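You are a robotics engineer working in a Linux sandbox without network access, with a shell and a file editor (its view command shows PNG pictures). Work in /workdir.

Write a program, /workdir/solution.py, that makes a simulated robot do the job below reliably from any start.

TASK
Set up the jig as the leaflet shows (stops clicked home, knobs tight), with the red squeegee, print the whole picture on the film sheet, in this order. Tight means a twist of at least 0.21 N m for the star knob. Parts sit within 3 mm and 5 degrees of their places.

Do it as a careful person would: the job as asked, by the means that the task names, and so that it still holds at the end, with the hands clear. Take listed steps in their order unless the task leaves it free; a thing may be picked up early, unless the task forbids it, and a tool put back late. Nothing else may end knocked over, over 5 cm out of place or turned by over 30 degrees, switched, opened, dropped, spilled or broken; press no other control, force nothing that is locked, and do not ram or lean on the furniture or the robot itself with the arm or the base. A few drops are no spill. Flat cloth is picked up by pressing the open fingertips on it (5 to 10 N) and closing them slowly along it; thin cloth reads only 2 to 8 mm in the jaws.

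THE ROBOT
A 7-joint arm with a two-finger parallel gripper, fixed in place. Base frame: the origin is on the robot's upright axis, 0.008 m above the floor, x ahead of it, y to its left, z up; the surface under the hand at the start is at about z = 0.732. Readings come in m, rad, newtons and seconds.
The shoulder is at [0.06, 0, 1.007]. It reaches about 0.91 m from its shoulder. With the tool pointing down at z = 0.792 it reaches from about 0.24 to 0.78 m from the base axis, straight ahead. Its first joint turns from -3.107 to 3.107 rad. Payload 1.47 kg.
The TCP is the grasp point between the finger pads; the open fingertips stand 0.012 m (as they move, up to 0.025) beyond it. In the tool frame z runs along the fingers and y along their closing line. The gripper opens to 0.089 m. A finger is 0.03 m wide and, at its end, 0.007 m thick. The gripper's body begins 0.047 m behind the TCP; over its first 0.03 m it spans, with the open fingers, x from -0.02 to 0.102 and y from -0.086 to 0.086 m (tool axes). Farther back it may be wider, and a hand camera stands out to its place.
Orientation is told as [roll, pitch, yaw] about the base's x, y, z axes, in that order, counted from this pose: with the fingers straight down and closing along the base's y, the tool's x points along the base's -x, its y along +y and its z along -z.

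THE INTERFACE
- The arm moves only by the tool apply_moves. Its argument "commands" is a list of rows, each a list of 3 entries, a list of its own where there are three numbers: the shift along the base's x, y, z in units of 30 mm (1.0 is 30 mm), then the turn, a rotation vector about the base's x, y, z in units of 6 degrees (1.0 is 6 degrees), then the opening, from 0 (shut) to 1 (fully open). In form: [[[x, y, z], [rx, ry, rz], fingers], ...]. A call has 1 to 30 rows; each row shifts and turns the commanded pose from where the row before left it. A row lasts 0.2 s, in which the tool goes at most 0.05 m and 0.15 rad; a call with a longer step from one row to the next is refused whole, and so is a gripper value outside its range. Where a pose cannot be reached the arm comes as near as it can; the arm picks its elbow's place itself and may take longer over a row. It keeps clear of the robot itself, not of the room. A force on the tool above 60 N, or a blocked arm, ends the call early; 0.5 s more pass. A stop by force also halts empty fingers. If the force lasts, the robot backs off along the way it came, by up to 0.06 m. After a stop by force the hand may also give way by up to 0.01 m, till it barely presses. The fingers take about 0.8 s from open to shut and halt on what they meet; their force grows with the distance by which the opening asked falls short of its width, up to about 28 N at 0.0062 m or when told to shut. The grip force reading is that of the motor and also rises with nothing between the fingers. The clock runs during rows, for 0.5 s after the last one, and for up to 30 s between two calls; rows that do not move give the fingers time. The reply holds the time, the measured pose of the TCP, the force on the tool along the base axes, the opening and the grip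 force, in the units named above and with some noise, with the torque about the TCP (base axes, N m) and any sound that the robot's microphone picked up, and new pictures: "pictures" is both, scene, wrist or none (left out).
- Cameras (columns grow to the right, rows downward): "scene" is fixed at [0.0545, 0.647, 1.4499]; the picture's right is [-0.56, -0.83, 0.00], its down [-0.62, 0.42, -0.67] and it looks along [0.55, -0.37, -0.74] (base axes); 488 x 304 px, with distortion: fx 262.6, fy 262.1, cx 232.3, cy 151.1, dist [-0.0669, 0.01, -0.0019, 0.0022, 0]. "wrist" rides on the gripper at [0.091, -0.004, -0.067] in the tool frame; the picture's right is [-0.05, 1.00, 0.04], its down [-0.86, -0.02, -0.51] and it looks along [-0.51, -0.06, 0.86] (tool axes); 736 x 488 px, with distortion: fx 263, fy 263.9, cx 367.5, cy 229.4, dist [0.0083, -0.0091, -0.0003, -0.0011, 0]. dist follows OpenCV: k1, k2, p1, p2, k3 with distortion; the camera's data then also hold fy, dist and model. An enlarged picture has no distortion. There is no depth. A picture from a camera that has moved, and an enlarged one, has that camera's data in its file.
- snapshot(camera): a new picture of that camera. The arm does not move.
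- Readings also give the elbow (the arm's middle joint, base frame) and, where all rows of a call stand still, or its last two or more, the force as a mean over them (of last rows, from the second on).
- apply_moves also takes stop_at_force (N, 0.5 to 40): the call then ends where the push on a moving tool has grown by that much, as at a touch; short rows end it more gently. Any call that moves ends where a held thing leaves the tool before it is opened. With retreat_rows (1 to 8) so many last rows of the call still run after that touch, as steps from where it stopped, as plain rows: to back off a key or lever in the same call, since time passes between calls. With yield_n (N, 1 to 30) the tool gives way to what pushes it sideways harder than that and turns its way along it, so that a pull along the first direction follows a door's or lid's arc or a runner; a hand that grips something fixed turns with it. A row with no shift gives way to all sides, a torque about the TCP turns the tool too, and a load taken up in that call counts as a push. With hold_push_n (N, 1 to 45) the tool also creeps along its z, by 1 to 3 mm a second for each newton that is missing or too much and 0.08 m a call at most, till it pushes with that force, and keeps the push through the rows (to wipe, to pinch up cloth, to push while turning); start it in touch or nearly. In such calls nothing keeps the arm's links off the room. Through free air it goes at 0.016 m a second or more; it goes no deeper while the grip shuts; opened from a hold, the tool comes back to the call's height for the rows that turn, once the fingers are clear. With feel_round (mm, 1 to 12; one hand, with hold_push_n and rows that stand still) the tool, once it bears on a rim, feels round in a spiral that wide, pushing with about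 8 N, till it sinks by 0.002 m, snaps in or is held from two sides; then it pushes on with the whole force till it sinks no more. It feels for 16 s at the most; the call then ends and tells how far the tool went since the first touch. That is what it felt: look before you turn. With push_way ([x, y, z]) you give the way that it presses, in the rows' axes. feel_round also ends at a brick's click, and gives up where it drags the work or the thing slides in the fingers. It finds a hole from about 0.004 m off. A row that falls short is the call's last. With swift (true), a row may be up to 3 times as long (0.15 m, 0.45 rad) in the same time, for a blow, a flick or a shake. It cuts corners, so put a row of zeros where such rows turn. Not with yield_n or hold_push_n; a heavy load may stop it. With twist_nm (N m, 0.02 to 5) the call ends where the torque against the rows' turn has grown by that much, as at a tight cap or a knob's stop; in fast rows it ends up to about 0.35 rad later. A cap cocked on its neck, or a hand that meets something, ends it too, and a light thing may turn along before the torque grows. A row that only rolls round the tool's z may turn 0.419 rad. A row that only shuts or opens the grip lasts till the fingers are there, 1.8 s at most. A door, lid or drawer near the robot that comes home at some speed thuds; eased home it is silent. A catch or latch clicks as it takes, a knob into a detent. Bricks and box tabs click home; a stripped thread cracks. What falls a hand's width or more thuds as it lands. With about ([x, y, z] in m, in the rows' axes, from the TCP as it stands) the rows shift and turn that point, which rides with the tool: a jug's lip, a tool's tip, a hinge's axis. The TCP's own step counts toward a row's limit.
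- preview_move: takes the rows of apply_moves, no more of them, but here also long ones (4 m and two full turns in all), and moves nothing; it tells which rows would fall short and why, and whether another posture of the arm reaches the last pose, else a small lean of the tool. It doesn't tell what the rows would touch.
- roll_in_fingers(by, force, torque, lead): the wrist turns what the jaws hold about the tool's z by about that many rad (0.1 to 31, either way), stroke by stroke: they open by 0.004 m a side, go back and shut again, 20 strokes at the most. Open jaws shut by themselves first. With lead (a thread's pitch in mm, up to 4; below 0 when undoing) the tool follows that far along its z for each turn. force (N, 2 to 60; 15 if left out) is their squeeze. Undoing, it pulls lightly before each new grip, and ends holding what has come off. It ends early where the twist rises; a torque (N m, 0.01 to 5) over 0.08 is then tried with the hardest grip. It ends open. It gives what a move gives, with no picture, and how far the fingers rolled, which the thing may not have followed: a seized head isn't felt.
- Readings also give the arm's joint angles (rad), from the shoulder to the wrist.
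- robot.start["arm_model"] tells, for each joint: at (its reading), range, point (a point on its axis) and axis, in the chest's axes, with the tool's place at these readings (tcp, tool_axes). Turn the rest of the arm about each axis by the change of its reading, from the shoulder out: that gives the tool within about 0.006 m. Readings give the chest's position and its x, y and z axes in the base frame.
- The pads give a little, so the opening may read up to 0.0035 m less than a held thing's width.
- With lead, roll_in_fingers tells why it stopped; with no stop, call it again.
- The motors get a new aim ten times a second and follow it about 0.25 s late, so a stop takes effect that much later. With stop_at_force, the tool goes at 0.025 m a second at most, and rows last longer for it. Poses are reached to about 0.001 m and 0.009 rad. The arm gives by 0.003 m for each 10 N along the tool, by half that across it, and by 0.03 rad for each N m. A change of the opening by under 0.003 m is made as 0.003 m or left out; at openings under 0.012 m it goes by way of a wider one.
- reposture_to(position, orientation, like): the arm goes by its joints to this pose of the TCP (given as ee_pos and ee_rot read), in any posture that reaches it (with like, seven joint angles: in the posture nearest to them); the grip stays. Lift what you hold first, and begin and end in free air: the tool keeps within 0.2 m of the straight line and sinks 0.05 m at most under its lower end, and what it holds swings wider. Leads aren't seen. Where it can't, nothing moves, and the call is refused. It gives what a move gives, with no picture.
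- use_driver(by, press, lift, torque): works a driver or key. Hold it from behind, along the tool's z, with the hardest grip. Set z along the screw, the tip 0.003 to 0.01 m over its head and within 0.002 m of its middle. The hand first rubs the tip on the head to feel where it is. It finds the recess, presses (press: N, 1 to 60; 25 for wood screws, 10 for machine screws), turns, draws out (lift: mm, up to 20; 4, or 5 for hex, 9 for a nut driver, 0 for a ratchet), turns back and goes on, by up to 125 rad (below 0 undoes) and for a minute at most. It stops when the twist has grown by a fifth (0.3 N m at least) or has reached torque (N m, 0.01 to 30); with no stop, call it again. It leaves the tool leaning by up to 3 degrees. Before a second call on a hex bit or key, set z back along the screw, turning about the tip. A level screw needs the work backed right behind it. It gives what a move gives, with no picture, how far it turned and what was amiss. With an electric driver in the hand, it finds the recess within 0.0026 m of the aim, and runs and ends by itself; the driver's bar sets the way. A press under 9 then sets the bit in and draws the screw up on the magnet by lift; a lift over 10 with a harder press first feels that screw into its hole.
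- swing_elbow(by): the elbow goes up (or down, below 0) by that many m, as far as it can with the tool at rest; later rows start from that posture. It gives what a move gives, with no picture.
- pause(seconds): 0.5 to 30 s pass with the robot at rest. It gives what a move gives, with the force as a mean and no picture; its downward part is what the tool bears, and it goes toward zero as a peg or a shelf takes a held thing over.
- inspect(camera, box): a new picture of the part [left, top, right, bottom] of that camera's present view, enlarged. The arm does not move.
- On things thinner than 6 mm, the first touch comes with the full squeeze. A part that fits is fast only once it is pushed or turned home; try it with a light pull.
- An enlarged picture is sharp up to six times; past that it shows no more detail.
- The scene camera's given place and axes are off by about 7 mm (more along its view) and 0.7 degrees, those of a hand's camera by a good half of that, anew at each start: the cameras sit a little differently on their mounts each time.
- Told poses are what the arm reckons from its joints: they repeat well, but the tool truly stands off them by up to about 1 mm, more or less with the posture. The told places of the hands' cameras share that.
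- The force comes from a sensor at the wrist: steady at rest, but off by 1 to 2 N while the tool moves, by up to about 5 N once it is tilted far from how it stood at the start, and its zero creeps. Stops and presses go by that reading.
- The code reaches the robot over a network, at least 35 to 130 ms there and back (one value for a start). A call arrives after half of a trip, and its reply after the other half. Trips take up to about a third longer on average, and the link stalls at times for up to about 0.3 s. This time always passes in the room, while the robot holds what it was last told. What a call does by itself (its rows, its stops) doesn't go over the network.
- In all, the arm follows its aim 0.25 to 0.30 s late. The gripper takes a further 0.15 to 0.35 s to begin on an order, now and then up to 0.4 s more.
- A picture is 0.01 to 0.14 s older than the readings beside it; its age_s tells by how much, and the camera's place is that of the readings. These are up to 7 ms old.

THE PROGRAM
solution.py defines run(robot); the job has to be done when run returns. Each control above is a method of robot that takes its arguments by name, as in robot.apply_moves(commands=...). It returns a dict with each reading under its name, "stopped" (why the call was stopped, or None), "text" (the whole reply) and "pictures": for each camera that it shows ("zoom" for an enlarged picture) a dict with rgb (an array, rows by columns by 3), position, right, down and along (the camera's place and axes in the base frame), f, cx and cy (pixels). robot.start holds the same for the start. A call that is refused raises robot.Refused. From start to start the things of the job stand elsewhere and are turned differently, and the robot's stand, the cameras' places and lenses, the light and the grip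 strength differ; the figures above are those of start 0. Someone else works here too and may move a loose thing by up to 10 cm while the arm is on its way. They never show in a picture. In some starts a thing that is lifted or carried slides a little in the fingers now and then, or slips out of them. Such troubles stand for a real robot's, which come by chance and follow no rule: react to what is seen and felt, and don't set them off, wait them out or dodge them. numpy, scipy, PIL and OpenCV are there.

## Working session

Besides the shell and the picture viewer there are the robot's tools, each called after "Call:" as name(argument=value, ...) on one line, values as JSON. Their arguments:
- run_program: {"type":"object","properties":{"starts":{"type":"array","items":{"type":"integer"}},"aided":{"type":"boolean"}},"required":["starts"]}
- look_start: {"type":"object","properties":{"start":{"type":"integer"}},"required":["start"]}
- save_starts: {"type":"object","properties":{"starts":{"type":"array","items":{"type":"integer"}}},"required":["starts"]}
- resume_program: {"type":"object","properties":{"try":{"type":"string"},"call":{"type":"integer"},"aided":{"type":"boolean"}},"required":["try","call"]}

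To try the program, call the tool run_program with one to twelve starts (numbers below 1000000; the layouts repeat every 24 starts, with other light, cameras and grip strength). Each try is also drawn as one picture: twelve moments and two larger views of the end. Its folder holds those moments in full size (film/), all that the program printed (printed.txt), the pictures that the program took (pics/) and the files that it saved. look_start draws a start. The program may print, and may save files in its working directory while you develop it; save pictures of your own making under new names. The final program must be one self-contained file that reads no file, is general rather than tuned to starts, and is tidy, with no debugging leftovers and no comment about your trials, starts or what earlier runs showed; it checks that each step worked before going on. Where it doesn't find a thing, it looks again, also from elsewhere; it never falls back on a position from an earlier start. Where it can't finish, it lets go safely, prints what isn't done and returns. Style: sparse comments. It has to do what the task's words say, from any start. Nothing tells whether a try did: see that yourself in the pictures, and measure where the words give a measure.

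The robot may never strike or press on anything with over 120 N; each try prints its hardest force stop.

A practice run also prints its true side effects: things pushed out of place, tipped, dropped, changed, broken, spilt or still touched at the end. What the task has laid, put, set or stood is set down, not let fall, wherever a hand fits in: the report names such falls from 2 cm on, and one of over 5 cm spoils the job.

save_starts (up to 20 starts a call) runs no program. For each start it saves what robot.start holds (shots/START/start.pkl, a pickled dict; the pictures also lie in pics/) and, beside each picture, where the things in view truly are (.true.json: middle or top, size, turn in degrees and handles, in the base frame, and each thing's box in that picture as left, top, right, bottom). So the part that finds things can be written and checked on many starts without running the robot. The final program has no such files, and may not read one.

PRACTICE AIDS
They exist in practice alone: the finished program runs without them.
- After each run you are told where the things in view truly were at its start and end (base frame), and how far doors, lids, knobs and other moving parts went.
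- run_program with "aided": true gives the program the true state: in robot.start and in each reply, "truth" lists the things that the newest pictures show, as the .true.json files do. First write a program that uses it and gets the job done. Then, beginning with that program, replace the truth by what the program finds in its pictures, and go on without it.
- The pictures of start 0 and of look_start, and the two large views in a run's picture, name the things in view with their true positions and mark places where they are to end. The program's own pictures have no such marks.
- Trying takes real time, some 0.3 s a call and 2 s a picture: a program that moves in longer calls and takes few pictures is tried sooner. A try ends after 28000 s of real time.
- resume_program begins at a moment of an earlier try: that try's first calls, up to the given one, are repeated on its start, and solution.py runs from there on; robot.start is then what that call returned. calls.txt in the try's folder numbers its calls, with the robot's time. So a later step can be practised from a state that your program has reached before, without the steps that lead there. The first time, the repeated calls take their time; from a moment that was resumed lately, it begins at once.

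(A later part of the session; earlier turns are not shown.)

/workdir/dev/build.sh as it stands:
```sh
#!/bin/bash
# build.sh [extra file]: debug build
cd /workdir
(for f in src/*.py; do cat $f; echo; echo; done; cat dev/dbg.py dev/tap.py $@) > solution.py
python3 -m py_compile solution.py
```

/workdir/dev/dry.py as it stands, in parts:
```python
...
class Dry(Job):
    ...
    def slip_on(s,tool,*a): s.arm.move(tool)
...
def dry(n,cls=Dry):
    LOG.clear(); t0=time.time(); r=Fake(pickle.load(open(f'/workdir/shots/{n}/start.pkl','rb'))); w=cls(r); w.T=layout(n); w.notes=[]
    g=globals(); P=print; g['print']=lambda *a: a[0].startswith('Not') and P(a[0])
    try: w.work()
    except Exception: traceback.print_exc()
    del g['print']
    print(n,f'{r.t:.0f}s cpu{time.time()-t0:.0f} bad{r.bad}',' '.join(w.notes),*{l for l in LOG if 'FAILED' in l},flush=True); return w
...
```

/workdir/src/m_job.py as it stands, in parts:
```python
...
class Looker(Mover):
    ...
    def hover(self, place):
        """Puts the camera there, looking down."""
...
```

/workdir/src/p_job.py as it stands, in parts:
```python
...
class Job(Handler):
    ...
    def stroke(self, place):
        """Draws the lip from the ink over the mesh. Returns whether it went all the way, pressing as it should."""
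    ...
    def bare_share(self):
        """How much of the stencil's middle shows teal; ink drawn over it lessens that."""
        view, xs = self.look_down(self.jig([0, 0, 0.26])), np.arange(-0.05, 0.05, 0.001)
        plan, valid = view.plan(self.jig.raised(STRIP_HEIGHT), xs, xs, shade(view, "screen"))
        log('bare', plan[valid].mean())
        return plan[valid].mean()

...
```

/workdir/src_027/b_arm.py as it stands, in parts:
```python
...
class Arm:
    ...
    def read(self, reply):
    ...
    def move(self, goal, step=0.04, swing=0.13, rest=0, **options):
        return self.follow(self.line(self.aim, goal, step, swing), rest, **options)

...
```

```bash
cd /workdir && cat dev/tap.py dev/dbg.py dev/full.py dev/lib.py dev/mk.py dev/dry.py; cat /tmp/t.py
```

```text
import sys, traceback
np.set_printoptions(suppress=True, precision=4, linewidth=200)
_log = open('log.txt', 'w')
G = {'n': 0, 'truth': None, 'job': None}
def log(*a):
    print(*a, file=_log, flush=True)
_print = print
def print(*a, **k):
    _print(*a, **k)
    if 'file' not in k: _print('>>', *a, file=_log, flush=True)
class Tap:
    def __init__(s, r):
        s.r = r; s.start = r.start; s.Refused = r.Refused; G['truth'] = r.start.get('truth')
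    def __getattr__(s, name):
        def call(**kw):
            G['n'] += 1
            who = '/'.join(f.name for f in traceback.extract_stack()[:-1] if f.filename == __file__ and f.name not in ('run', '_run', 'follow', '<lambda>', 'work', 'attempt', 'fetch', 'move', 'look', 'zoom', 'fit'))
            try: d = getattr(s.r, name)(**kw)
            except s.Refused as e:
                log(G['n'], who, name, 'REFUSED', e, np.round(kw.get('like', 0), 2)); G['n'] -= 1; raise
            if 'truth' in d: G['truth'] = d['truth']
            job = G['job']
            if 'ee_pos' in d:
                J = getattr(job, 'jig', None) or Pose()
                known = ('time_s', 'ee_', 'force:', 'ft_', 'grip_', 'grasp_', 'joint', 'elbow', 'chest')
                extra = [l for l in d['text'].splitlines() if not l.startswith(known)]
                o = {k: (len(v) if k == 'commands' else np.round(v, 3).tolist()) for k, v in kw.items() if name != 'reposture_to'}
                log(G['n'], f"{d['time_s']:.0f}s", who, '' if name == 'apply_moves' else name, ' '.join(f'{k[:7]}={v}' for k, v in o.items()), 'p', (J.local(d['ee_pos']) * 1000).round(1), 'r', d['ee_rot'],
                    'F', (np.array(d['force']) @ J.R).round(1), 'T', (np.array(d['ft_torque']) @ J.R).round(2), f"w{d['grip_width']*1000:.1f} g{d['grasp_force']}", 'q', np.round(d['joint angles'], 1), *extra)
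            for cam, pic in (d.get('pictures') or {}).items():
                a = job.arm; m = job.eye.mount; J = getattr(job, 'jig', None) or Pose()
                nm = f"i{G['n']:04d}"
                pickle.dump(dict(pic, rgb=cv2.imencode('.jpg', pic['rgb'], [cv2.IMWRITE_JPEG_QUALITY, 98, cv2.IMWRITE_JPEG_SAMPLING_FACTOR, cv2.IMWRITE_JPEG_SAMPLING_FACTOR_444])[1], p=a.pose.p, R=a.pose.R, width=a.width, q=a.joints, mount=(m.p, m.R), jig=(J.p, J.R), truth=d.get('truth'), who=who, cam=kw.get('camera'), kind=cam), open(nm + '.pkl', 'wb'))
                log(G['n'], who, 'PIC', nm)
            return d
        return call
def save_state(w, name):
    d = dict(jig=(w.jig.p, w.jig.R), mount=(w.eye.mount.p, w.eye.mount.R), colours=w.bench.colours, aim=(w.arm.aim.p, w.arm.aim.R), opening=w.arm.opening, n=G['n'],
             things=[(t.kind, t.pose.p, t.pose.R, t.quality, np.abs(t.corners).max() / np.abs(np.concatenate(PIECES[t.kind])).max(), t.fixed, t.way_known) for t in w.bench.things],
             start={k: v for k, v in w.robot.start.items()}, held=w.held and (w.bench.things.index(w.held), w.hold.p, w.hold.R, w.origin.p, w.origin.R, w.span))
    d['start'] = dict(d['start'], pictures={k: dict(v, rgb=v['rgb'].shape) for k, v in d['start']['pictures'].items()}); pickle.dump(d, open(name + '.state', 'wb')); log('STATE', name, 'after call', G['n'])
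def load_state(robot, blob, cls=None):
    d = pickle.loads(blob); r = Tap(robot); now = r.start; r.start = d['start']
    for v in r.start['pictures'].values():
        if isinstance(v['rgb'], tuple): v['rgb'] = np.zeros(v['rgb'], np.uint8)
    w = G['job'] = (cls or Work)(r); w.arm.read(now if 'ee_pos' in now else r.pause(seconds=0.5)); w.arm.aim = Pose(*d['aim']); w.arm.opening = d['opening']; G['n'] += d['n']
    w.jig = Pose(*d['jig']); w.table = w.jig.p[2] - PLATE_HEIGHT; w.eye.mount = Pose(*d['mount']); w.bench = Bench(w.jig, w.kin.shoulder); w.bench.colours = d['colours']; w.bench.things = []
    for k, p, R, q, size, f, wk in d['things']:
        t = Thing(k, Pose(p, R), q, size); t.fixed, t.way_known = f, wk; w.bench.things.append(t)
    if d.get('held'): i, p, R, op, oR, w.span = d['held']; w.held, w.hold, w.origin = w.bench.things[i], Pose(p, R), Pose(op, oR)
    return w
def truth_of(t):
    c = [x for x in G['truth'] or [] if x['name'].endswith(t.kind)]
    return min(c, key=lambda x: norm(x['centre'] - t.pose.p)) if c else None
def scene_zoom(w, p, half=41):
    S = View(w.robot.start['pictures']['scene']); c = np.clip(S.project(p), [half + 1, half * .63 + 1], S.size - [half + 1, half * .63 + 1])
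    w.robot.inspect(camera='scene', box=[int(c[0] - half), int(c[1] - half * .63), int(c[0] + half), int(c[1] + half * .63)])
def off_truth(w, t):
    x = truth_of(t)
    if not x: return ''
    d = np.array(x['centre']) - t.pose.p
    return f"TRUE-off {'tool' if w.held else 'jig'} {((d @ (w.arm.pose.R if w.held else w.jig.R)) * 1000).round(1)} tilt {x['tilt']}"
def way_truth(t):
    x = truth_of(t)
    return x and f"TRUE-way {level(np.radians(x['yaw'])) @ t.pose.R[:, 2]:.2f}"
def snap(w):
    w.robot.snapshot(camera='wrist'); scene_zoom(w, w.arm.pose.p, 60)


import pickle, time
def true_jig(truth):
    f = [t for t in truth if t['name'] == 'film sheet'][0]
    c = np.array(f['own_corners']); e = c[2] + c[3] - c[0] - c[1]
    return Pose(c.mean(0), rz(heading(e))) * Pose([0.008, 0, 0])
Work = Job
def run(robot):
    G['job'] = w = Job(Tap(robot))
    try: w.work()
    except Exception: log(traceback.format_exc()); print('CRASH', traceback.format_exc()[-300:])
import glob,sys,os,json
for _f in sorted(glob.glob('/workdir/src/*.py'))+['/workdir/dev/dbg.py']:
    exec(compile(open(_f).read(),_f,'exec'))
np.set_printoptions(suppress=True,precision=4,linewidth=180,legacy='1.25')
def load(f,mount=None):
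    d=pickle.load(open(f,'rb'))
    if d['rgb'].ndim<3: d['rgb']=cv2.imdecode(d['rgb'],1)
    if d.get('cam')=='scene':
        v=View(d); v.d=d; return v
    v=View(d,mount or (Pose(*d['mount']) if 'mount' in d else None),Pose(d['p'],d['R']),d.get('width',OPEN)); v.d=d; v.J=Pose(*d['jig']) if 'jig' in d else None; v.name=f; return v
def show(ims,nc=1,out='/workdir/v/a.png'):
    ims=[np.clip(i if i.ndim==3 else np.dstack([i]*3),0,255).astype(np.uint8)[:,:,::-1] for i in ims]
    h=max(i.shape[0] for i in ims); w=max(i.shape[1] for i in ims)
    ims=[np.pad(i,((0,h-i.shape[0]),(0,w-i.shape[1]),(0,0))) for i in ims]
    while len(ims)%nc: ims.append(ims[0]*0)
    cv2.imwrite(out,np.vstack([np.hstack(ims[i:i+nc]) for i in range(0,len(ims),nc)]))
def dots(im,px,c=(0,255,0),r=1):
    for p in np.reshape(px,(-1,2)): cv2.circle(im,tuple(int(v) for v in np.round(np.clip(p,-9999,9999)*16)),int(r*16),c,-1,cv2.LINE_AA,4)
    return im
def views(run): return [load(f) for f in sorted(glob.glob(f'/workdir/runs/{run}/i*.pkl'))]
def grid(v,F,hx,hy,cell,g=0.01,gain=1.4):
    xs=np.arange(-round(hx/cell),round(hx/cell)+1)*cell; ys=np.arange(-round(hy/cell),round(hy/cell)+1)*cell
    im=v.plan(F,xs,ys)[0]*gain
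    for i,x in enumerate(xs):
        if abs(wrap(x,g))<cell/2: im[i,::(6 if abs(x)>1e-6 else 2)]=(0,255,0)
    for i,x in enumerate(ys):
        if abs(wrap(x,g))<cell/2: im[::(6 if abs(x)>1e-6 else 2),i]=(0,255,0)
    return im
def tr(v,name): return [t for t in v.d['truth'] if name in t['name']]
def tpose(t): return Pose(t['centre'],rz(np.radians(t['yaw'])))
def offline(path,cls):
    cwd=os.getcwd(); os.chdir('/tmp'); exec(open('/workdir/dev/tap.py').read(),globals()); os.chdir(cwd)
    globals()['log']=_print; globals()['print']=_print
    blob=open(path,'rb').read()
    class R: start=pickle.loads(blob)['start']; Refused=ValueError
    return load_state(R,blob,cls)
import sys,base64
# mk.py run state body.py -> dev/_x.py
b=open(f'/workdir/runs/{sys.argv[1]}/{sys.argv[2]}.state','rb').read()
open('/workdir/dev/_x.py','w').write(f'import base64\nWork=Job\nBLOB=base64.b64decode("{base64.b64encode(b).decode()}")\n'+open(sys.argv[3]).read()+'''
def run(robot):
    try: _run(robot)
    except Exception: log(traceback.format_exc()); print('CRASH', traceback.format_exc()[-400:])
''')
import os; os.system('/workdir/dev/build.sh dev/_x.py'); os.system(f'grep "STATE {sys.argv[2]} " /workdir/runs/{sys.argv[1]}/log.txt')
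exec(open('/workdir/dev/lib.py').read())
import time, traceback
LOG=[]; G={}
def log(*a): LOG.append(' '.join(map(str,a)))
off_truth=way_truth=snap=save_state=lambda *a:''
class Fake:
    Refused=KeyError
    def __init__(s,start): s.start=start; s.kin=Kinematics(start); s.pose=Pose(start['ee_pos'],Rotation.from_euler('xyz',start['ee_rot']).as_matrix()@TOOL_DOWN); s.q=np.array(start['joint angles']); s.t=0; s.block=0; s.w=OPEN; s.bad=0
    def rep(s,stopped=None): return {'ee_pos':s.pose.p,'ee_rot':Rotation.from_matrix(s.pose.R@TOOL_DOWN).as_euler('xyz'),'grip_width':s.w,'force':[0,0,0],'ft_torque':[0,0,0],'joint angles':s.q,'text':'heard: snap','stopped':stopped}
    def apply_moves(s,commands,**o):
        for d,r,g in commands:
            assert norm(d)*.03<=.05 and norm(np.radians(r)*6)<=.42
            s.pose=Pose(s.pose.p+np.array(d)*.03,turn(np.radians(r)*6)@s.pose.R); s.w=max(g*OPEN,s.block)
        q=s.kin.solve(s.pose,0.0,s.q); s.t+=.2*len(commands)+.6
        if q is not None and norm(turn_of(s.kin.forward(q)[0].R@s.pose.R.T))<.01: s.q=q
        else: s.bad+=1
        return s.rep()
    def reposture_to(s,position,orientation,like):
        s.t+=.75+1.11*abs(s.q-like).max(); s.q=np.array(like); s.pose=s.kin.forward(s.q)[0]; return s.rep()
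    def roll_in_fingers(s,**o): return s.rep('the torque asked')
def layout(n):
    T=[]
    for f in glob.glob(f'/workdir/shots/{n}/pics/*.true.json'):
        d=json.load(open(f)); d=d if isinstance(d,list) else d.get('things',d)
        T+=[t for t in d if not any(norm(np.array(t['centre'])-u['centre'])<.002 for u in T)]
    return T
class Dry(Job):
    def survey(s):
        T=s.T; J=s.jig=true_jig(T); s.table=J.p[2]-PLATE_HEIGHT; B=s.bench=Bench(J,s.kin.shoulder); B.update=lambda v:None; B.find_squeegee=lambda v:None
        for t in T:
            k=t['name'].split()[-1]; y=np.radians(t.get('yaw',0)); c=t['centre']
            if k in PIECES and k!='leaflet':
                h={'stop':.008,'spacer':.0135,'knob':.013,'bar':.0045,'screen':.0125,'squeegee':.057}[k]
                B.things.append(Thing(k,Pose([c[0],c[1],s.table+h],rz(y)@ON_SIDE if k=='stop' else rz(y+np.pi/2))))
                if k=='squeegee': B.things.append(Thing('holder',B.things[-1].pose.raised(-.057)))
        B.find_leaflet(View(s.robot.start['pictures']['scene'])); s.notes.append(str((B.top.local(B.all('leaflet')[0].pose.p)[:2]).round(2)) if B.all('leaflet') else 'noleaf')
        for k,n in PARTS.items():
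            while len(B.all(k))<n:
                o=B.all(k)[0]; t=Thing(k,o.pose); t.pose=Pose(s.free_spots(t)[0]+(o.pose.p[2]-s.table)*UP,o.pose.R); B.things.append(t)
        B.all('screen')[0].way_known=True; s.prepare()
    def prepare(s): pass
    def attempt(s,step,args,tries=2): return Job.attempt(s,step,args,2)
    def look(s): return None
    def zoom(s,*a): return None
    def fit(s,t,*a,**k): return Thing(t.kind,t.pose),1,None
    def recheck(s,t): return t,None
    def sits(s,k,h):
        s.hover(h.p+.22*UP); t=[t for t in s.bench.all(k) if norm(t.pose.p-h.p)<.01]
        if t: t[0].fixed=True; return t[0]
    def find_hole(s,stop,v):
        if not stop.lying: return
        try: T=s.vantage(stop, lambda way: abs(way @ stop.pose.R[:, 2]) > 0.47)
        except Failed: return
        s.travel(T,OPEN); stop.way_known=True
    def take(s,t,g):
        s.robot.block=g.width; log('take',t.kind,round(g.cost,2)); s.notes.append(t.kind[:2]+(f'{g.cost:.1f}' if g.cost else '')); Job.take(s,t,g)
    def release(s,*a): t=Job.release(s,*a); s.robot.block=0; return t
    def press(s,*a): Job.press(s,*a); return 0
    def make_room(s,t,*a): s.notes.append('MR'); return Job.make_room(s,t,*a)
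    def slip_on(s,tool,*a): s.arm.move(tool)
Arm.height_over=lambda s,p:0
def dry(n,cls=Dry):
    LOG.clear(); t0=time.time(); r=Fake(pickle.load(open(f'/workdir/shots/{n}/start.pkl','rb'))); w=cls(r); w.T=layout(n); w.notes=[]
    g=globals(); P=print; g['print']=lambda *a: a[0].startswith('Not') and P(a[0])
    try: w.work()
    except Exception: traceback.print_exc()
    del g['print']
    print(n,f'{r.t:.0f}s cpu{time.time()-t0:.0f} bad{r.bad}',' '.join(w.notes),*{l for l in LOG if 'FAILED' in l},flush=True); return w
if __name__=='__main__':
    for n in sys.argv[1:]: dry(n)
exec(open('/workdir/dev/lib.py').read())
import time
w=offline('/workdir/runs/027_start0/s9.state',Job); B=w.bench
V=[load(f) for f in sorted(glob.glob('/workdir/runs/027_start0/i0*.pkl')) if 289<int(f[-8:-4])<312]
print([w.jig.local(v.pose.p).round(2) for v in V])
w.views_from=lambda p:V[:4]; G['truth']=V[0].d['truth']
t=time.time(); w.locate('bar',V[0]); print(time.time()-t); b=B.things[-1]
ims=[]
for v in V[:2]:
    s=B.stray_shot(v,'bar'); im=np.dstack([s.image*s.valid*255]*3); dots(im,v.project(b.pose(b.outline(v)[0])),(255,0,0)); ims.append(im)
show(ims,2)
# stray patches where there should be none, and the nominal survey
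for run in ('027_start2','027_start4','027_start6','024_start1','024_start5','024_start11'):
    w=offline(f'/workdir/runs/{run}/s1.state',Job); B=w.bench; V=[load(f) for f in sorted(glob.glob(f'/workdir/runs/{run}/i00[0-4]*.pkl'))]; V=[load(v.name,w.eye.mount) for v in V if v.d['who'].startswith('survey') and 'look_down' in v.d['who']]
    log=lambda *a:0
    B.forget(*B.all('screen','bar',*ROUND)); B.find_squeegee(V); [B.update(v) for v in V]
    print(run,[(t.kind[:2],round(t.quality,2)) for t in B.all('screen','bar','squeegee')],len(B.all(*ROUND)),[bool(B.stray_patch(B.stray_shot(v,'bar'))) for v in V],B.all('screen')[0].way_known)
```

```bash
cd /workdir && sed -i 's/^print(\[w.jig.local(v.pose.p).round(2) for v in V\])/V=[B.balance(v) for v in V if v.d["cam"]=="wrist" and v.d["kind"]=="wrist"]; print([(v.name[-8:-4],w.jig.local(v.pose.p).round(2)) for v in V])/; s/^    log=lambda \*a:0/    log=lambda *a:0; [B.balance(v) for v in V]/' /tmp/t.py && python3 /tmp/t.py
```

```text
[('0290', array([0.01, 0.1 , 0.24])), ('0293', array([0.06, 0.16, 0.24])), ('0296', array([ 0.06, -0.02,  0.24])), ('0299', array([-0.13,  0.16,  0.24])), ('0302', array([-0.13, -0.03,  0.24])), ('0305', array([0.25, 0.16, 0.24])), ('0308', array([0.06, 0.35, 0.24])), ('0311', array([ 0.25, -0.02,  0.24]))]
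located bar 0.78 5 [16. 68. 26.] [0.11 0.32 0.94] TRUE-off jig [0.3 0.7 0.2] tilt 16
1.692434310913086
027_start2 [('sq', 0.77), ('sc', 0.98), ('ba', 1.0), ('ba', 0.99)] 11 [False, False, False, False, False, False] True
027_start4 [('sq', 0.49), ('sc', 1.0), ('ba', 0.99), ('ba', 0.92)] 11 [False, False, False, False, False, False] True
027_start6 [('sq', 0.55), ('ba', 0.99), ('sc', 0.99), ('ba', 1.0)] 11 [False, False, False, False, False, False] True
024_start1 [('sq', 0.36), ('ba', 0.98), ('sc', 1.0), ('ba', 0.98)] 11 [False, False, False, False, False, False] True
024_start5 [('sq', 0.59), ('sc', 0.9), ('ba', 1.0), ('ba', 0.99)] 10 [False, False, False, False, False, False] True
024_start11 [('sq', 0.48), ('sc', 0.93), ('ba', 0.99), ('ba', 0.98)] 11 [False, False, False, False, False, False] True
```

```bash
cd /workdir && python3 - <<'E'
s=open('dev/dry.py').read()
s=s.replace("    def slip_on(s,tool,*a): s.arm.move(tool)\n","    def slip_on(s,tool,*a): s.arm.move(tool)\n    def stroke(s,p): Job.stroke(s,p); return True\n    def bare_share(s): s.hover(s.jig([0,0,.26])); return 1-.2*s.strokes\n")
open('dev/dry.py','w').write(s)
E
timeout 500 python3 dev/dry.py 12 19; dev/build.sh dev/full.py
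```

```text
12 572s cpu54 bad0 [0.26 0.08] st0.3 MR st0.4 st MR st st sc sp0.2 sp0.2 sp0.2 sp0.2 ba ba kn kn kn kn sq
19 587s cpu92 bad0 noleaf st0.3 MR st0.7 st st sc0.2 sp0.2 sp0.2 sp0.2 sp0.2 ba ba0.5 MR kn0.1 kn kn kn MR kn0.5 kn sq
```

Call:
run_program(starts=[12,13,14,15,16,17,18,19], aided=true)

```text
start 12: the program ran to its end; ended at 1959 s after 763 calls; force stops 0; side effects: none; picture: runs/035_start12/film.png
truly, at the start (base frame, m): teal printing screen middle [0.399, 0.47, 0.758], turned -85.0 degrees; brass spacer middle [0.417, -0.184, 0.759], turned 38.0 degrees; brass spacer middle [0.547, -0.053, 0.759], turned 115.0 degrees; brass spacer middle [0.649, -0.067, 0.759], turned -138.0 degrees; brass spacer middle [0.467, -0.15, 0.759], turned 77.0 degrees; clamp bar middle [0.448, -0.271, 0.75], turned -93.0 degrees; clamp bar middle [0.47, -0.408, 0.75], turned 107.0 degrees; register stop middle [0.279, 0.17, 0.753], turned 132.0 degrees; register stop middle [0.332, -0.209, 0.753], turned -35.0 degrees; register stop middle [0.529, -0.193, 0.753], turned 118.0 degrees; star knob middle [0.386, -0.138, 0.758], turned 90.0 degrees; star knob middle [0.342, -0.081, 0.758], turned -15.0 degrees; star knob middle [0.736, -0.054, 0.758], turned 171.0 degrees; star knob middle [0.457, -0.109, 0.758], turned 144.0 degrees; red squeegee middle [0.618, -0.162, 0.802], turned -86.0 degrees; film sheet middle [0.444, 0.127, 0.764], its own corners [[0.328, 0.204, 0.764], [0.34, 0.034, 0.764], [0.56, 0.05, 0.764], [0.548, 0.219, 0.764]], 100% lying open
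truly, at the end (base frame, m): teal printing screen middle [0.452, 0.128, 0.778], turned -86.0 degrees; clamp bar middle [0.444, 0.255, 0.795], turned -86.0 degrees; clamp bar middle [0.462, 0.001, 0.795], turned 94.0 degrees; star knob middle [0.376, -0.005, 0.812], turned 123.0 degrees; star knob middle [0.546, 0.007, 0.812], turned -116.0 degrees; star knob middle [0.358, 0.248, 0.812], turned -150.0 degrees; star knob middle [0.528, 0.26, 0.812], turned 152.0 degrees; red squeegee middle [0.62, -0.163, 0.824], turned -84.0 degrees; film sheet middle [0.444, 0.127, 0.764], its own corners [[0.328, 0.204, 0.764], [0.34, 0.034, 0.764], [0.56, 0.05, 0.764], [0.548, 0.219, 0.764]], 100% lying open; leaflet middle [0.792, 0.244, 0.884], turned -80.0 degrees
Not done (the squeegee did not go on): print

start 13: the program ran to its end; ended at 314 s after 174 calls; force stops 0; side effects: none; picture: runs/035_start13/film.png
truly, at the start (base frame, m): teal printing screen middle [0.466, 0.387, 0.747], turned -160.0 degrees; brass spacer middle [0.654, -0.232, 0.748], turned 169.0 degrees; brass spacer middle [0.502, -0.442, 0.748], turned 21.0 degrees; brass spacer middle [0.468, -0.317, 0.748], turned 33.0 degrees; clamp bar middle [0.363, -0.374, 0.739], turned -89.0 degrees; clamp bar middle [0.355, -0.517, 0.739], turned 64.0 degrees; register stop middle [0.316, -0.286, 0.742], turned 31.0 degrees; register stop middle [0.293, -0.209, 0.742], turned -175.0 degrees; register stop middle [0.248, -0.319, 0.742], turned 57.0 degrees; star knob middle [0.449, -0.198, 0.747], turned 103.0 degrees; star knob middle [0.359, -0.236, 0.747], turned -70.0 degrees; star knob middle [0.463, -0.27, 0.747], turned 174.0 degrees; star knob middle [0.635,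 -0.095, 0.747], turned -85.0 degrees; red squeegee middle [0.55, -0.292, 0.791], turned -94.0 degrees; film sheet middle [0.42, 0.019, 0.753], its own corners [[0.317, 0.112, 0.752], [0.304, -0.058, 0.753], [0.523, -0.075, 0.752], [0.537, 0.095, 0.753]], 100% lying open
truly, at the end (base frame, m): teal printing screen middle [0.466, 0.387, 0.747], turned -160.0 degrees; brass spacer middle [0.654, -0.232, 0.748], turned 169.0 degrees; brass spacer middle [0.468, -0.317, 0.748], turned 33.0 degrees; clamp bar middle [0.363, -0.374, 0.739], turned -89.0 degrees; clamp bar middle [0.355, -0.517, 0.739], turned 64.0 degrees; register stop middle [0.586, 0.066, 0.763], turned -43.0 degrees; register stop middle [0.379, -0.172, 0.742], turned -45.0 degrees; register stop middle [0.248, -0.319, 0.742], turned 57.0 degrees; star knob middle [0.449, -0.198, 0.747], turned 103.0 degrees; star knob middle [0.359, -0.236, 0.747], turned -70.0 degrees; star knob middle [0.463, -0.27, 0.747], turned 174.0 degrees; star knob middle [0.635, -0.095, 0.747], turned -85.0 degrees; red squeegee middle [0.55, -0.292, 0.791], turned -94.0 degrees; film sheet middle [0.42, 0.019, 0.753], its own corners [[0.317, 0.112, 0.752], [0.304, -0.058, 0.753], [0.523, -0.075, 0.752], [0.537, 0.095, 0.753]], 100% lying open; leaflet middle [0.837, -0.053, 0.873], turned -90.0 degrees
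Not done (the stop did not click home): stop 1, stop 2, stop 3, screen, spacer 1, spacer 2, spacer 3, spacer 4, bar 1, bar 2, screen at its stops, knob 1, knob 2, knob 3, knob 4, print

start 14: the program ran to its end; ended at 1820 s after 714 calls; force stops 0; side effects: none; picture: runs/035_start14/film.png
truly, at the start (base frame, m): teal printing screen middle [0.475, 0.517, 0.761], turned -11.0 degrees; brass spacer middle [0.419, -0.106, 0.762], turned -72.0 degrees; brass spacer middle [0.451, -0.311, 0.762], turned -16.0 degrees; brass spacer middle [0.313, -0.059, 0.762], turned 15.0 degrees; brass spacer middle [0.308, -0.336, 0.762], turned 71.0 degrees; clamp bar middle [0.376, -0.201, 0.753], turned -113.0 degrees; clamp bar middle [0.536, -0.358, 0.753], turned -85.0 degrees; register stop middle [0.465, -0.11, 0.756], turned -167.0 degrees; register stop middle [0.621, 0.026, 0.756], turned -81.0 degrees; star knob middle [0.548, -0.071, 0.761], turned 20.0 degrees; star knob middle [0.713, -0.131, 0.761], turned -52.0 degrees; star knob middle [0.272, -0.073, 0.761], turned 61.0 degrees; star knob middle [0.509, -0.136, 0.761], turned -96.0 degrees; red squeegee middle [0.579, -0.174, 0.805], turned -90.0 degrees; film sheet middle [0.427, 0.127, 0.766], its own corners [[0.317, 0.212, 0.766], [0.317, 0.042, 0.766], [0.537, 0.042, 0.766], [0.537, 0.212, 0.766]], 100% lying open
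truly, at the end (base frame, m): teal printing screen middle [0.435, 0.126, 0.781], turned -90.0 degrees; brass spacer middle [0.52, 0.0, 0.78], turned -16.0 degrees; brass spacer middle [0.35, 0.0, 0.78], turned 41.0 degrees; clamp bar middle [0.435, 0.254, 0.798], turned -90.0 degrees; clamp bar middle [0.435, 0.0, 0.798], turned -90.0 degrees; register stop middle [0.588, 0.186, 0.777], turned -119.0 degrees; register stop middle [0.588, 0.066, 0.777], turned 87.0 degrees; star knob middle [0.35, 0.0, 0.815], turned 55.0 degrees; star knob middle [0.52, 0.0, 0.815], turned -61.0 degrees; star knob middle [0.52, 0.254, 0.815], turned 149.0 degrees; star knob middle [0.35, 0.254, 0.815], turned 107.0 degrees; red squeegee middle [0.579, -0.174, 0.805], turned -90.0 degrees; film sheet middle [0.427, 0.127, 0.766], its own corners [[0.317, 0.212, 0.766], [0.317, 0.042, 0.766], [0.537, 0.042, 0.766], [0.537, 0.212, 0.766]], 100% lying open; leaflet middle [0.773, 0.177, 0.878], turned -93.0 degrees
Not done (the squeegee is not back in its holder): print

start 15: the program ran to its end; ended at 940 s after 576 calls; force stops 0; side effects: none; picture: runs/035_start15/film.png
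truly, at the start (base frame, m): teal printing screen middle [0.434, 0.433, 0.748], turned -73.0 degrees; brass spacer middle [0.743, -0.181, 0.749], turned 108.0 degrees; brass spacer middle [0.357, -0.209, 0.749], turned 122.0 degrees; brass spacer middle [0.714, -0.261, 0.749], turned -147.0 degrees; brass spacer middle [0.494, -0.237, 0.749], turned 127.0 degrees; clamp bar middle [0.452, -0.301, 0.74], turned -87.0 degrees; clamp bar middle [0.455, -0.403, 0.74], turned -100.0 degrees; register stop middle [0.679, 0.028, 0.743], turned 60.0 degrees; register stop middle [0.555, -0.177, 0.743], turned -80.0 degrees; register stop middle [0.491, -0.129, 0.743], turned 98.0 degrees; star knob middle [0.359, -0.446, 0.748], turned 54.0 degrees; star knob middle [0.817, -0.176, 0.748], turned -32.0 degrees; star knob middle [0.472, -0.481, 0.748], turned 52.0 degrees; star knob middle [0.676, -0.035, 0.748], turned -71.0 degrees; red squeegee middle [0.64, -0.216, 0.792], turned -84.0 degrees; film sheet middle [0.457, 0.067, 0.754], its own corners [[0.339, 0.141, 0.754], [0.357, -0.028, 0.754], [0.575, -0.006, 0.754], [0.558, 0.163, 0.754]], 100% lying open
truly, at the end (base frame, m): teal printing screen middle [0.466, 0.069, 0.768], turned -84.0 degrees; brass spacer middle [0.521, -0.177, 0.744], turned -39.0 degrees; brass spacer middle [0.714, -0.261, 0.749], turned -147.0 degrees; clamp bar middle [0.452, -0.301, 0.74], turned -87.0 degrees; clamp bar middle [0.455, -0.403, 0.74], turned -100.0 degrees; star knob middle [0.359, -0.446, 0.748], turned 54.0 degrees; star knob middle [0.817, -0.176, 0.748], turned -32.0 degrees; star knob middle [0.472, -0.481, 0.748], turned 52.0 degrees; star knob middle [0.676, -0.035, 0.748], turned -71.0 degrees; red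 squeegee middle [0.64, -0.216, 0.792], turned -84.0 degrees; film sheet middle [0.457, 0.067, 0.754], its own corners [[0.339, 0.141, 0.754], [0.357, -0.028, 0.754], [0.575, -0.006, 0.754], [0.558, 0.163, 0.754]], 100% lying open
Not done (no way to take the spacer): spacer 3, spacer 4, bar 1, bar 2, screen at its stops, knob 1, knob 2, knob 3, knob 4, print

start 16: the program ran to its end; ended at 1509 s after 517 calls; force stops 0; side effects: none; picture: runs/035_start16/film.png
truly, at the start (base frame, m): teal printing screen middle [0.463, 0.589, 0.753], turned -69.0 degrees; brass spacer middle [0.707, -0.092, 0.754], turned -171.0 degrees; brass spacer middle [0.329, -0.021, 0.754], turned 3.0 degrees; brass spacer middle [0.591, -0.09, 0.754], turned -88.0 degrees; brass spacer middle [0.401, -0.006, 0.754], turned -159.0 degrees; clamp bar middle [0.445, -0.122, 0.745], turned -98.0 degrees; clamp bar middle [0.461, -0.213, 0.745], turned -88.0 degrees; register stop middle [0.486, 0.031, 0.748], turned -66.0 degrees; register stop middle [0.367, -0.045, 0.748], turned 40.0 degrees; register stop middle [0.371, -0.281, 0.748], turned -96.0 degrees; star knob middle [0.663, 0.1, 0.753], turned 103.0 degrees; star knob middle [0.537, 0.007, 0.753], turned -15.0 degrees; star knob middle [0.408, 0.039, 0.753], turned 166.0 degrees; star knob middle [0.63, -0.238, 0.753], turned -115.0 degrees; red squeegee middle [0.636, -0.027, 0.797], turned -87.0 degrees; film sheet middle [0.47, 0.266, 0.759], its own corners [[0.356, 0.346, 0.759], [0.364, 0.176, 0.759], [0.584, 0.186, 0.759], [0.576, 0.356, 0.759]], 100% lying open
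truly, at the end (base frame, m): teal printing screen middle [0.478, 0.267, 0.773], turned -87.0 degrees; brass spacer middle [0.399, 0.136, 0.772], turned -78.0 degrees; clamp bar middle [0.484, 0.14, 0.79], turned -87.0 degrees; clamp bar middle [0.472, 0.393, 0.79], turned -87.0 degrees; register stop middle [0.628, 0.333, 0.769], turned -108.0 degrees; register stop middle [0.634, 0.213, 0.769], turned -117.0 degrees; star knob middle [0.387, 0.389, 0.807], turned 54.0 degrees; star knob middle [0.569, 0.143, 0.807], turned -86.0 degrees; star knob middle [0.557, 0.397, 0.807], turned -151.0 degrees; star knob middle [0.399, 0.136, 0.807], turned -125.0 degrees; red squeegee middle [0.637, -0.027, 0.797], turned -87.0 degrees; film sheet middle [0.47, 0.266, 0.759], its own corners [[0.356, 0.346, 0.759], [0.364, 0.176, 0.759], [0.584, 0.186, 0.759], [0.576, 0.356, 0.759]], 100% lying open
The jig is set up and the picture is printed.

start 17: the program ran to its end; ended at 1519 s after 529 calls; force stops 0; side effects: none; picture: runs/035_start17/film.png
truly, at the start (base frame, m): teal printing screen middle [0.131, 0.659, 0.755], turned 132.0 degrees; brass spacer middle [0.425, 0.181, 0.756], turned 65.0 degrees; brass spacer middle [0.481, 0.299, 0.756], turned 62.0 degrees; brass spacer middle [0.323, 0.118, 0.756], turned 98.0 degrees; brass spacer middle [0.462, 0.153, 0.756], turned -109.0 degrees; clamp bar middle [0.546, 0.083, 0.747], turned -50.0 degrees; clamp bar middle [0.623, 0.058, 0.747], turned -42.0 degrees; register stop middle [0.54, 0.509, 0.75], turned -30.0 degrees; register stop middle [0.561, 0.429, 0.75], turned 56.0 degrees; star knob middle [0.478, 0.205, 0.755], turned 162.0 degrees; star knob middle [0.579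, 0.187, 0.755], turned -31.0 degrees; star knob middle [0.532, 0.338, 0.755], turned -168.0 degrees; star knob middle [0.53, 0.21, 0.755], turned 98.0 degrees; red squeegee middle [0.629, 0.282, 0.799], turned -42.0 degrees; film sheet middle [0.303, 0.367, 0.761], its own corners [[0.167, 0.341, 0.76], [0.294, 0.228, 0.761], [0.44, 0.393, 0.76], [0.313, 0.505, 0.761]], 100% lying open
truly, at the end (base frame, m): teal printing screen middle [0.309, 0.373, 0.775], turned -42.0 degrees; brass spacer middle [0.46, 0.353, 0.774], turned 86.0 degrees; brass spacer middle [0.348, 0.225, 0.774], turned -121.0 degrees; clamp bar middle [0.214, 0.458, 0.792], turned -42.0 degrees; clamp bar middle [0.404, 0.289, 0.792], turned -42.0 degrees; register stop middle [0.455, 0.448, 0.771], turned 17.0 degrees; register stop middle [0.366, 0.527, 0.771], turned -12.0 degrees; star knob middle [0.27, 0.521, 0.809], turned 161.0 degrees; star knob middle [0.347, 0.225, 0.809], turned 17.0 degrees; star knob middle [0.157, 0.393, 0.809], turned 135.0 degrees; star knob middle [0.46, 0.352, 0.809], turned 132.0 degrees; red squeegee middle [0.631, 0.282, 0.799], turned -42.0 degrees; film sheet middle [0.303, 0.367, 0.761], its own corners [[0.167, 0.341, 0.76], [0.294, 0.228, 0.761], [0.44, 0.393, 0.76], [0.313, 0.505, 0.761]], 100% lying open; leaflet middle [0.58, 0.675, 0.878], turned -38.0 degrees
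The jig is set up and the picture is printed.

start 18: the program ran to its end; ended at 1812 s after 749 calls; force stops 0; side effects: none; picture: runs/035_start18/film.png
truly, at the start (base frame, m): teal printing screen middle [0.064, 0.729, 0.743], turned 153.0 degrees; brass spacer middle [0.538, 0.314, 0.744], turned -43.0 degrees; brass spacer middle [0.45, 0.253, 0.744], turned 91.0 degrees; brass spacer middle [0.64, 0.247, 0.744], turned 8.0 degrees; brass spacer middle [0.337, 0.202, 0.744], turned 81.0 degrees; clamp bar middle [0.517, 0.176, 0.735], turned -44.0 degrees; clamp bar middle [0.58, 0.096, 0.735], turned -52.0 degrees; register stop middle [0.596, 0.417, 0.739], turned 111.0 degrees; register stop middle [0.208, 0.222, 0.739], turned 154.0 degrees; register stop middle [0.449, 0.541, 0.739], turned 96.0 degrees; star knob middle [0.71, 0.11, 0.744], turned 139.0 degrees; star knob middle [0.696, 0.043, 0.744], turned 149.0 degrees; star knob middle [0.711, 0.234, 0.744], turned 175.0 degrees; star knob middle [0.502, 0.254, 0.744], turned -97.0 degrees; red squeegee middle [0.602, 0.339, 0.788], turned -41.0 degrees; film sheet middle [0.275, 0.418, 0.749], its own corners [[0.139, 0.39, 0.749], [0.268, 0.279, 0.749], [0.411, 0.446, 0.749], [0.282, 0.557, 0.749]], 100% lying open
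truly, at the end (base frame, m): teal printing screen middle [0.28, 0.424, 0.763], turned -40.0 degrees; brass spacer middle [0.433, 0.406, 0.762], turned 35.0 degrees; brass spacer middle [0.321, 0.277, 0.762], turned 58.0 degrees; clamp bar middle [0.184, 0.507, 0.78], turned -41.0 degrees; clamp bar middle [0.376, 0.342, 0.78], turned -41.0 degrees; register stop middle [0.335, 0.579, 0.759], turned -72.0 degrees; register stop middle [0.426, 0.501, 0.759], turned 14.0 degrees; star knob middle [0.432, 0.406, 0.798], turned 169.0 degrees; star knob middle [0.321, 0.277, 0.798], turned 169.0 degrees; star knob middle [0.129, 0.442, 0.798], turned -103.0 degrees; star knob middle [0.239, 0.571, 0.798], turned -75.0 degrees; red squeegee middle [0.605, 0.334, 0.808], turned -39.0 degrees; film sheet middle [0.275, 0.418, 0.749], its own corners [[0.139, 0.39, 0.749], [0.268, 0.279, 0.749], [0.411, 0.446, 0.749], [0.282, 0.557, 0.749]], 100% lying open; leaflet middle [0.6, 0.626, 0.869], turned -42.0 degrees
Not done (the squeegee is not where it was): print

start 19: the program ran to its end; ended at 1733 s after 649 calls; force stops 0; side effects: none; picture: runs/035_start19/film.png
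truly, at the start (base frame, m): teal printing screen middle [0.218, 0.663, 0.75], turned 137.0 degrees; brass spacer middle [0.521, 0.143, 0.751], turned 136.0 degrees; brass spacer middle [0.472, -0.014, 0.751], turned 130.0 degrees; brass spacer middle [0.592, 0.078, 0.751], turned 110.0 degrees; brass spacer middle [0.351, 0.13, 0.751], turned 3.0 degrees; clamp bar middle [0.626, 0.015, 0.742], turned 127.0 degrees; clamp bar middle [0.821, -0.083, 0.742], turned 129.0 degrees; register stop middle [0.478, 0.057, 0.746], turned -35.0 degrees; register stop middle [0.762, 0.249, 0.746], turned 14.0 degrees; register stop middle [0.696, -0.067, 0.746], turned -162.0 degrees; star knob middle [0.533, 0.067, 0.751], turned -107.0 degrees; star knob middle [0.57, 0.131, 0.751], turned -110.0 degrees; star knob middle [0.581, 0.229, 0.751], turned -149.0 degrees; star knob middle [0.814, 0.118, 0.751], turned 112.0 degrees; red squeegee middle [0.717, 0.181, 0.795], turned -50.0 degrees; film sheet middle [0.408, 0.313, 0.756], its own corners [[0.269, 0.308, 0.756], [0.378, 0.178, 0.756], [0.547, 0.319, 0.756], [0.438, 0.449, 0.756]], 100% lying open
truly, at the end (base frame, m): teal printing screen middle [0.414, 0.319, 0.77], turned -50.0 degrees; brass spacer middle [0.431, 0.167, 0.769], turned 80.0 degrees; brass spacer middle [0.561, 0.276, 0.769], turned 108.0 degrees; clamp bar middle [0.332, 0.416, 0.787], turned 130.0 degrees; clamp bar middle [0.496, 0.221, 0.787], turned -50.0 degrees; register stop middle [0.494, 0.463, 0.767], turned -85.0 degrees; register stop middle [0.57, 0.371, 0.767], turned 103.0 degrees; star knob middle [0.561, 0.275, 0.805], turned -110.0 degrees; star knob middle [0.267, 0.362, 0.805], turned -87.0 degrees; star knob middle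 [0.398, 0.471, 0.805], turned 84.0 degrees; star knob middle [0.43, 0.167, 0.805], turned 10.0 degrees; red squeegee middle [0.717, 0.181, 0.795], turned -50.0 degrees; film sheet middle [0.408, 0.313, 0.756], its own corners [[0.269, 0.308, 0.756], [0.378, 0.178, 0.756], [0.547, 0.319, 0.756], [0.438, 0.449, 0.756]], 100% lying open; leaflet middle [0.669, 0.521, 0.872], turned -37.0 degrees
The jig is set up and the picture is printed.
```

```bash
cd /workdir && cat dev/e.sh dev/c.sh; for s in 12 13 14 15 16 17 18 19; do echo "== $s"; grep -n "FAILED\|strayed\|REFUSED\|located" runs/035_start$s/log.txt | cut -c1-150 | head -14; done
```

```text
#!/bin/bash
# e.sh run [from-step] [to-step]: events only
awk -v a="${2:-0}" -v b="${3:-99}" '/^STEP/{s=$2} s>=a && s<=b' /workdir/runs/$1/log.txt | awk '/^[0-9]+ .* PIC /{p=$1; next} /^[0-9]+ [0-9]+s /{if ($0 ~ /heard|left the|out of reach|blocked|above 60|slipp|REFUSED/) {i=match($0,/heard|stopped|out of reach/); print $1,$2,$3,substr($0,i,150)}; next} /^STATE/{next} /^(fit|FAILED|STEP)/{print p, $0; next} {print}' | sed -E 's/  +/ /g; s/\[ /[/g; s/([0-9]\.[0-9]{4})[0-9]+/\1/g; s/np.float(64|32)//g; s/TRUE-off/T/' | cut -c1-${4:-170}
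#!/bin/bash
# c.sh run from to [cols]: calls and notes in that range
awk -v a=$2 -v b=$3 '/^[0-9]+ /{n=$1} n>=a && n<=b' /workdir/runs/$1/log.txt | grep -v -E ' PIC |^STATE' | sed -E -e 's/the force on the tool changed by as much as was asked.*/FORCE/; s/mean force[^]]*\]//; s/  */ /g; s/\[ /[/g; s/ \]/]/g; s/command=/n/; s/ push_wa=\[0, 0, -1\]//; s/TRUE-off/T/; s/([0-9]\.[0-9]{4})[0-9]+/\1/g; s/^([0-9]+ [0-9]+s) [a-z_]+\//\1 /' | if [ -z "$Q" ]; then sed -E 's/ r \[[^]]*\]//; s/ q \[[^]]*\]//; s/ T \[[^]]*\] w/ w/'; else cat; fi | cut -c1-${4:-220}
== 12
126:FAILED fit_stop the stop slipped out
251:located screen 0.99 6 [-28. 345.  -3.] [-0. -0.  1.] TRUE-off jig [ 0.1  0.4 -1.9] tilt 0
293:FAILED mount the spacer is not where it was
730:FAILED print_picture the squeegee did not go on
773:located squeegee 0.07 6 [ 138. -357.   28.] [-0.13  0.5   0.85] TRUE-off jig [ 6.1 53.9 32.3] tilt 90
792:located squeegee 0.79 6 [ 145. -305.   59.] [-0.01  0.32  0.95] TRUE-off jig [-0.1  1.3  1.2] tilt 90
816:FAILED print_picture the squeegee did not go on
854:FAILED print_picture the squeegee did not go on
892:FAILED print_picture the squeegee did not go on
935:FAILED print_picture the squeegee did not go on
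973:FAILED print_picture the squeegee did not go on
== 13
77:FAILED fit_stop the fingers missed the stop
125:FAILED fit_stop the stop is not at its place
152:112 fit_stop/mount/put_round/carry/travel/glide reposture_to REFUSED it found no way there; nothing moved [-0.25  0.87  0.    1.28  0.75  1.76 -2.
165:FAILED fit_stop the stop did not go on
171:126 let_go/set_down/carry/travel/glide reposture_to REFUSED it found no way there; nothing moved [-0.77 -0.19  0.    2.62  0.73  0.84  1.07]
189:FAILED fit_stop the stop did not click home
205:FAILED fit_stop the stop did not click home
221:FAILED fit_stop the stop did not click home
== 14
77:54 fit_stop/mount/put_round/carry/travel/glide reposture_to REFUSED it found no way there; nothing moved [ 0.08  0.21  0.    2.29  1.71  0.8  -2.39
430:FAILED fit_knob the fingers met something beside the knob
617:476 fit_knob/poke/travel/glide/glide reposture_to REFUSED it found no way there; nothing moved [-0.74 -1.12  0.58  2.73  0.64  1.38 -0.86]
656:located squeegee 0.74 6 [ 142. -299.   37.] [ 0.04 -0.    1.  ] TRUE-off jig [ 1.  -1.4  2.9] tilt 90
722:FAILED print_picture the squeegee is not back in its holder
758:FAILED print_picture the squeegee is not back in its holder
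794:FAILED print_picture the squeegee is not back in its holder
833:FAILED print_picture the squeegee is not back in its holder
872:FAILED print_picture the squeegee is not back in its holder
911:FAILED print_picture the squeegee is not back in its holder
== 15
73:FAILED fit_stop the stop is not where it was
236:FAILED mount the arm did not arrive (stopped in row 5: the held thing left the tool; the commanded pose is now the measured one)
261:located screen 0.98 6 [  6. 363.  -3.] [0. 0. 1.] TRUE-off jig [ 0.4 -0.4 -2.8] tilt 0
365:strayed 0.5581236199642812
366:FAILED mount the arm did not arrive (the held thing left the tool; the commanded pose is now the measured one)
456:FAILED mount no way to take the spacer
480:strayed 1.7378729844554677
481:FAILED mount the arm did not arrive (the held thing left the tool; the commanded pose is now the measured one)
528:FAILED mount the arm did not arrive (stopped in row 3: the held thing left the tool; the commanded pose is now the measured one)
618:FAILED mount no way to take the spacer
703:FAILED mount no way to take the spacer
== 16
282:strayed 0.41682040203543574
346:FAILED mount the bar is not where it was
== 17
== 18
77:54 fit_stop/mount/put_round/carry/travel/glide reposture_to REFUSED it found no way there; nothing moved [ 0.89  0.58  0.    1.93  1.68  0.84 -2.4 
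135:99 fit_stop/mount/put_round/take/travel/glide/glide reposture_to REFUSED it found no way there; nothing moved [ 1.95  0.91  0.    1.18 -0.64  1.83
664:located squeegee 0.31 6 [ 161. -301.   84.] [ 0.89 -0.05  0.45] TRUE-off jig [-15.8   1.6 -44.3] tilt 90
683:located squeegee 0.47 6 [ 146. -296.   33.] [-0.04 -0.05  1.  ] TRUE-off jig [-0.5 -3.3  6.6] tilt 90
702:located squeegee 0.21 6 [ 164. -258.   43.] [-0.42  0.    0.91] TRUE-off jig [-18.5 -42.2  -3. ] tilt 90
721:located squeegee 0.58 6 [ 146. -299.   36.] [-0.01 -0.    1.  ] TRUE-off jig [-0.7 -0.4  3.2] tilt 90
774:FAILED print_picture the squeegee did not go on
823:FAILED print_picture the squeegee is not back in its holder
838:FAILED print_picture the squeegee is not where it was
871:located squeegee 0.71 6 [ 143. -304.   57.] [ 0.05 -0.29  0.95] TRUE-off jig [ 1.8 -0.   3.2] tilt 90
882:FAILED print_picture the squeegee is not where it was
910:FAILED print_picture the squeegee did not go on
935:FAILED print_picture the squeegee is not where it was
== 19
77:54 fit_stop/mount/put_round/carry/travel/glide reposture_to REFUSED it found no way there; nothing moved [ 0.53  0.57  0.    1.87  1.47  0.96 -2.32
112:FAILED fit_stop no way to take the stop
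185:FAILED fit_stop the fingers missed the stop
201:FAILED fit_stop no way to take the stop
317:FAILED mount the spacer is not where it was
328:strayed 0.33409085621424595
371:strayed 0.417
452:FAILED mount the arm did not arrive (stopped in row 6: the held thing left the tool; the commanded pose is now the measured one)
477:located bar 0.98 6 [ -34. -373.  -13.] [0.01 0.   1.  ] TRUE-off jig [-0.6 -0.8 -0.9] tilt 0
```

```bash
cd /workdir && dev/e.sh 035_start12 16 16 | head -40; grep -n "STATE s16" runs/035_start12/log.txt
```

```text
 STEP 16 print
518 fit squeegee 0.0 0.55 [-11.3 151.8 0. ] 0.01 T jig [0. -190.1 -0.3] tilt 90
522 fit squeegee 0.78 0.57 [2.8 -44.4 0. ] 0.0 T jig [0.1 6.7 -0.3] tilt 90
bare 0.7489
529 fit squeegee 0.76 0.78 [-1.4 16.3 0. ] 0.0 T jig [0.4 -9.7 -0.3] tilt 90
538 fit squeegee 0.68 0.86 [0.1 -1.4 -3.1] 0.01 T tool [7.2 -0.5 -2.9] tilt 90
slid 0.0040 T tool [8.6 -0.5 0.2] tilt 90
541 fit squeegee 0.53 0.87 [0.2 -2.4 1. ] 0.0 T tool [5.5 -0.8 -1.8] tilt 90
slid 0.0027 T tool [7.9 -0.8 -2.8] tilt 90
stroke 12.6 13.2 None
548 fit squeegee 0.7 0.87 [-0.1 1. -0.4] 0.0 T tool [7.8 -0.9 -3.6] tilt 89
slid 0.0012 T tool [6.9 -0.9 -3.2] tilt 89
stroke 13.8999 14.2 None
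555 fit squeegee 0.68 0.87 [0.1 -0.9 1.2] 0.01 T tool [6.6 -0.7 -2.6] tilt 90
slid 0.0020 T tool [7.5 -0.7 -3.8] tilt 90
slip_on 0.0231
slip_on 0.0137
555 FAILED print_picture the squeegee did not go on
566 fit squeegee 0.31 0.87 [0.3 -4.7 3. ] 0.21 T tool [6.8 -0.1 -4.6] tilt 90
slid 0.0208 T tool [11.6 -0.1 -7.5] tilt 90
574 fit squeegee 0.46 0.8 [0.9 -3.3 0. ] 0.02 T jig [-0.5 -9.3 21.7] tilt 90
578 fit squeegee 0.59 0.76 [0.2 -2.3 0. ] 0.0 T jig [0.1 -10.4 21.7] tilt 90
located squeegee 0.07 6 [138. -357. 28.] [-0.13 0.5 0.85] T jig [6.1 53.9 32.3] tilt 90
located squeegee 0.79 6 [145. -305. 59.] [-0.01 0.32 0.95] T jig [-0.1 1.3 1.2] tilt 90
618 fit squeegee 0.94 1.0 [0.2 1.5 0. ] 0.0 T jig [-0.5 -0.2 1.2] tilt 90
622 fit squeegee 0.9 1.0 [-0.2 -1.4 0. ] 0.0 T jig [-0.2 1.2 1.2] tilt 90
628 fit squeegee 0.74 0.86 [-0.1 1.5 0.1] 0.02 T tool [-0. -0.7 -1.7] tilt 91
slid 0.0022 T tool [-1.5 -0.7 -1.8] tilt 91
slip_on 0.0292
slip_on 0.0185
628 FAILED print_picture the squeegee did not go on
639 fit squeegee 0.55 0.86 [-0.1 2.1 -2.4] 0.15 T tool [0.5 0.6 -3.7] tilt 90
slid 0.0149 T tool [3.2 0.6 -2.1] tilt 90
647 fit squeegee 0.92 1.0 [-0.6 2.1 0. ] 0.01 T jig [0.1 -1.4 1.2] tilt 90
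651 fit squeegee 0.84 1.0 [-0.1 -2. 0. ] 0.0 T jig [0.3 0.7 1.2] tilt 90
657 fit squeegee 0.85 0.86 [-0.1 1.5 -0.4] 0.01 T tool [0. -1. -1.1] tilt 90
slid 0.0024 T tool [-1.5 -1. -0.6] tilt 90
slip_on 0.0334
slip_on 0.0189
657 FAILED print_picture the squeegee did not go on
668:STATE s16 after call 513
```

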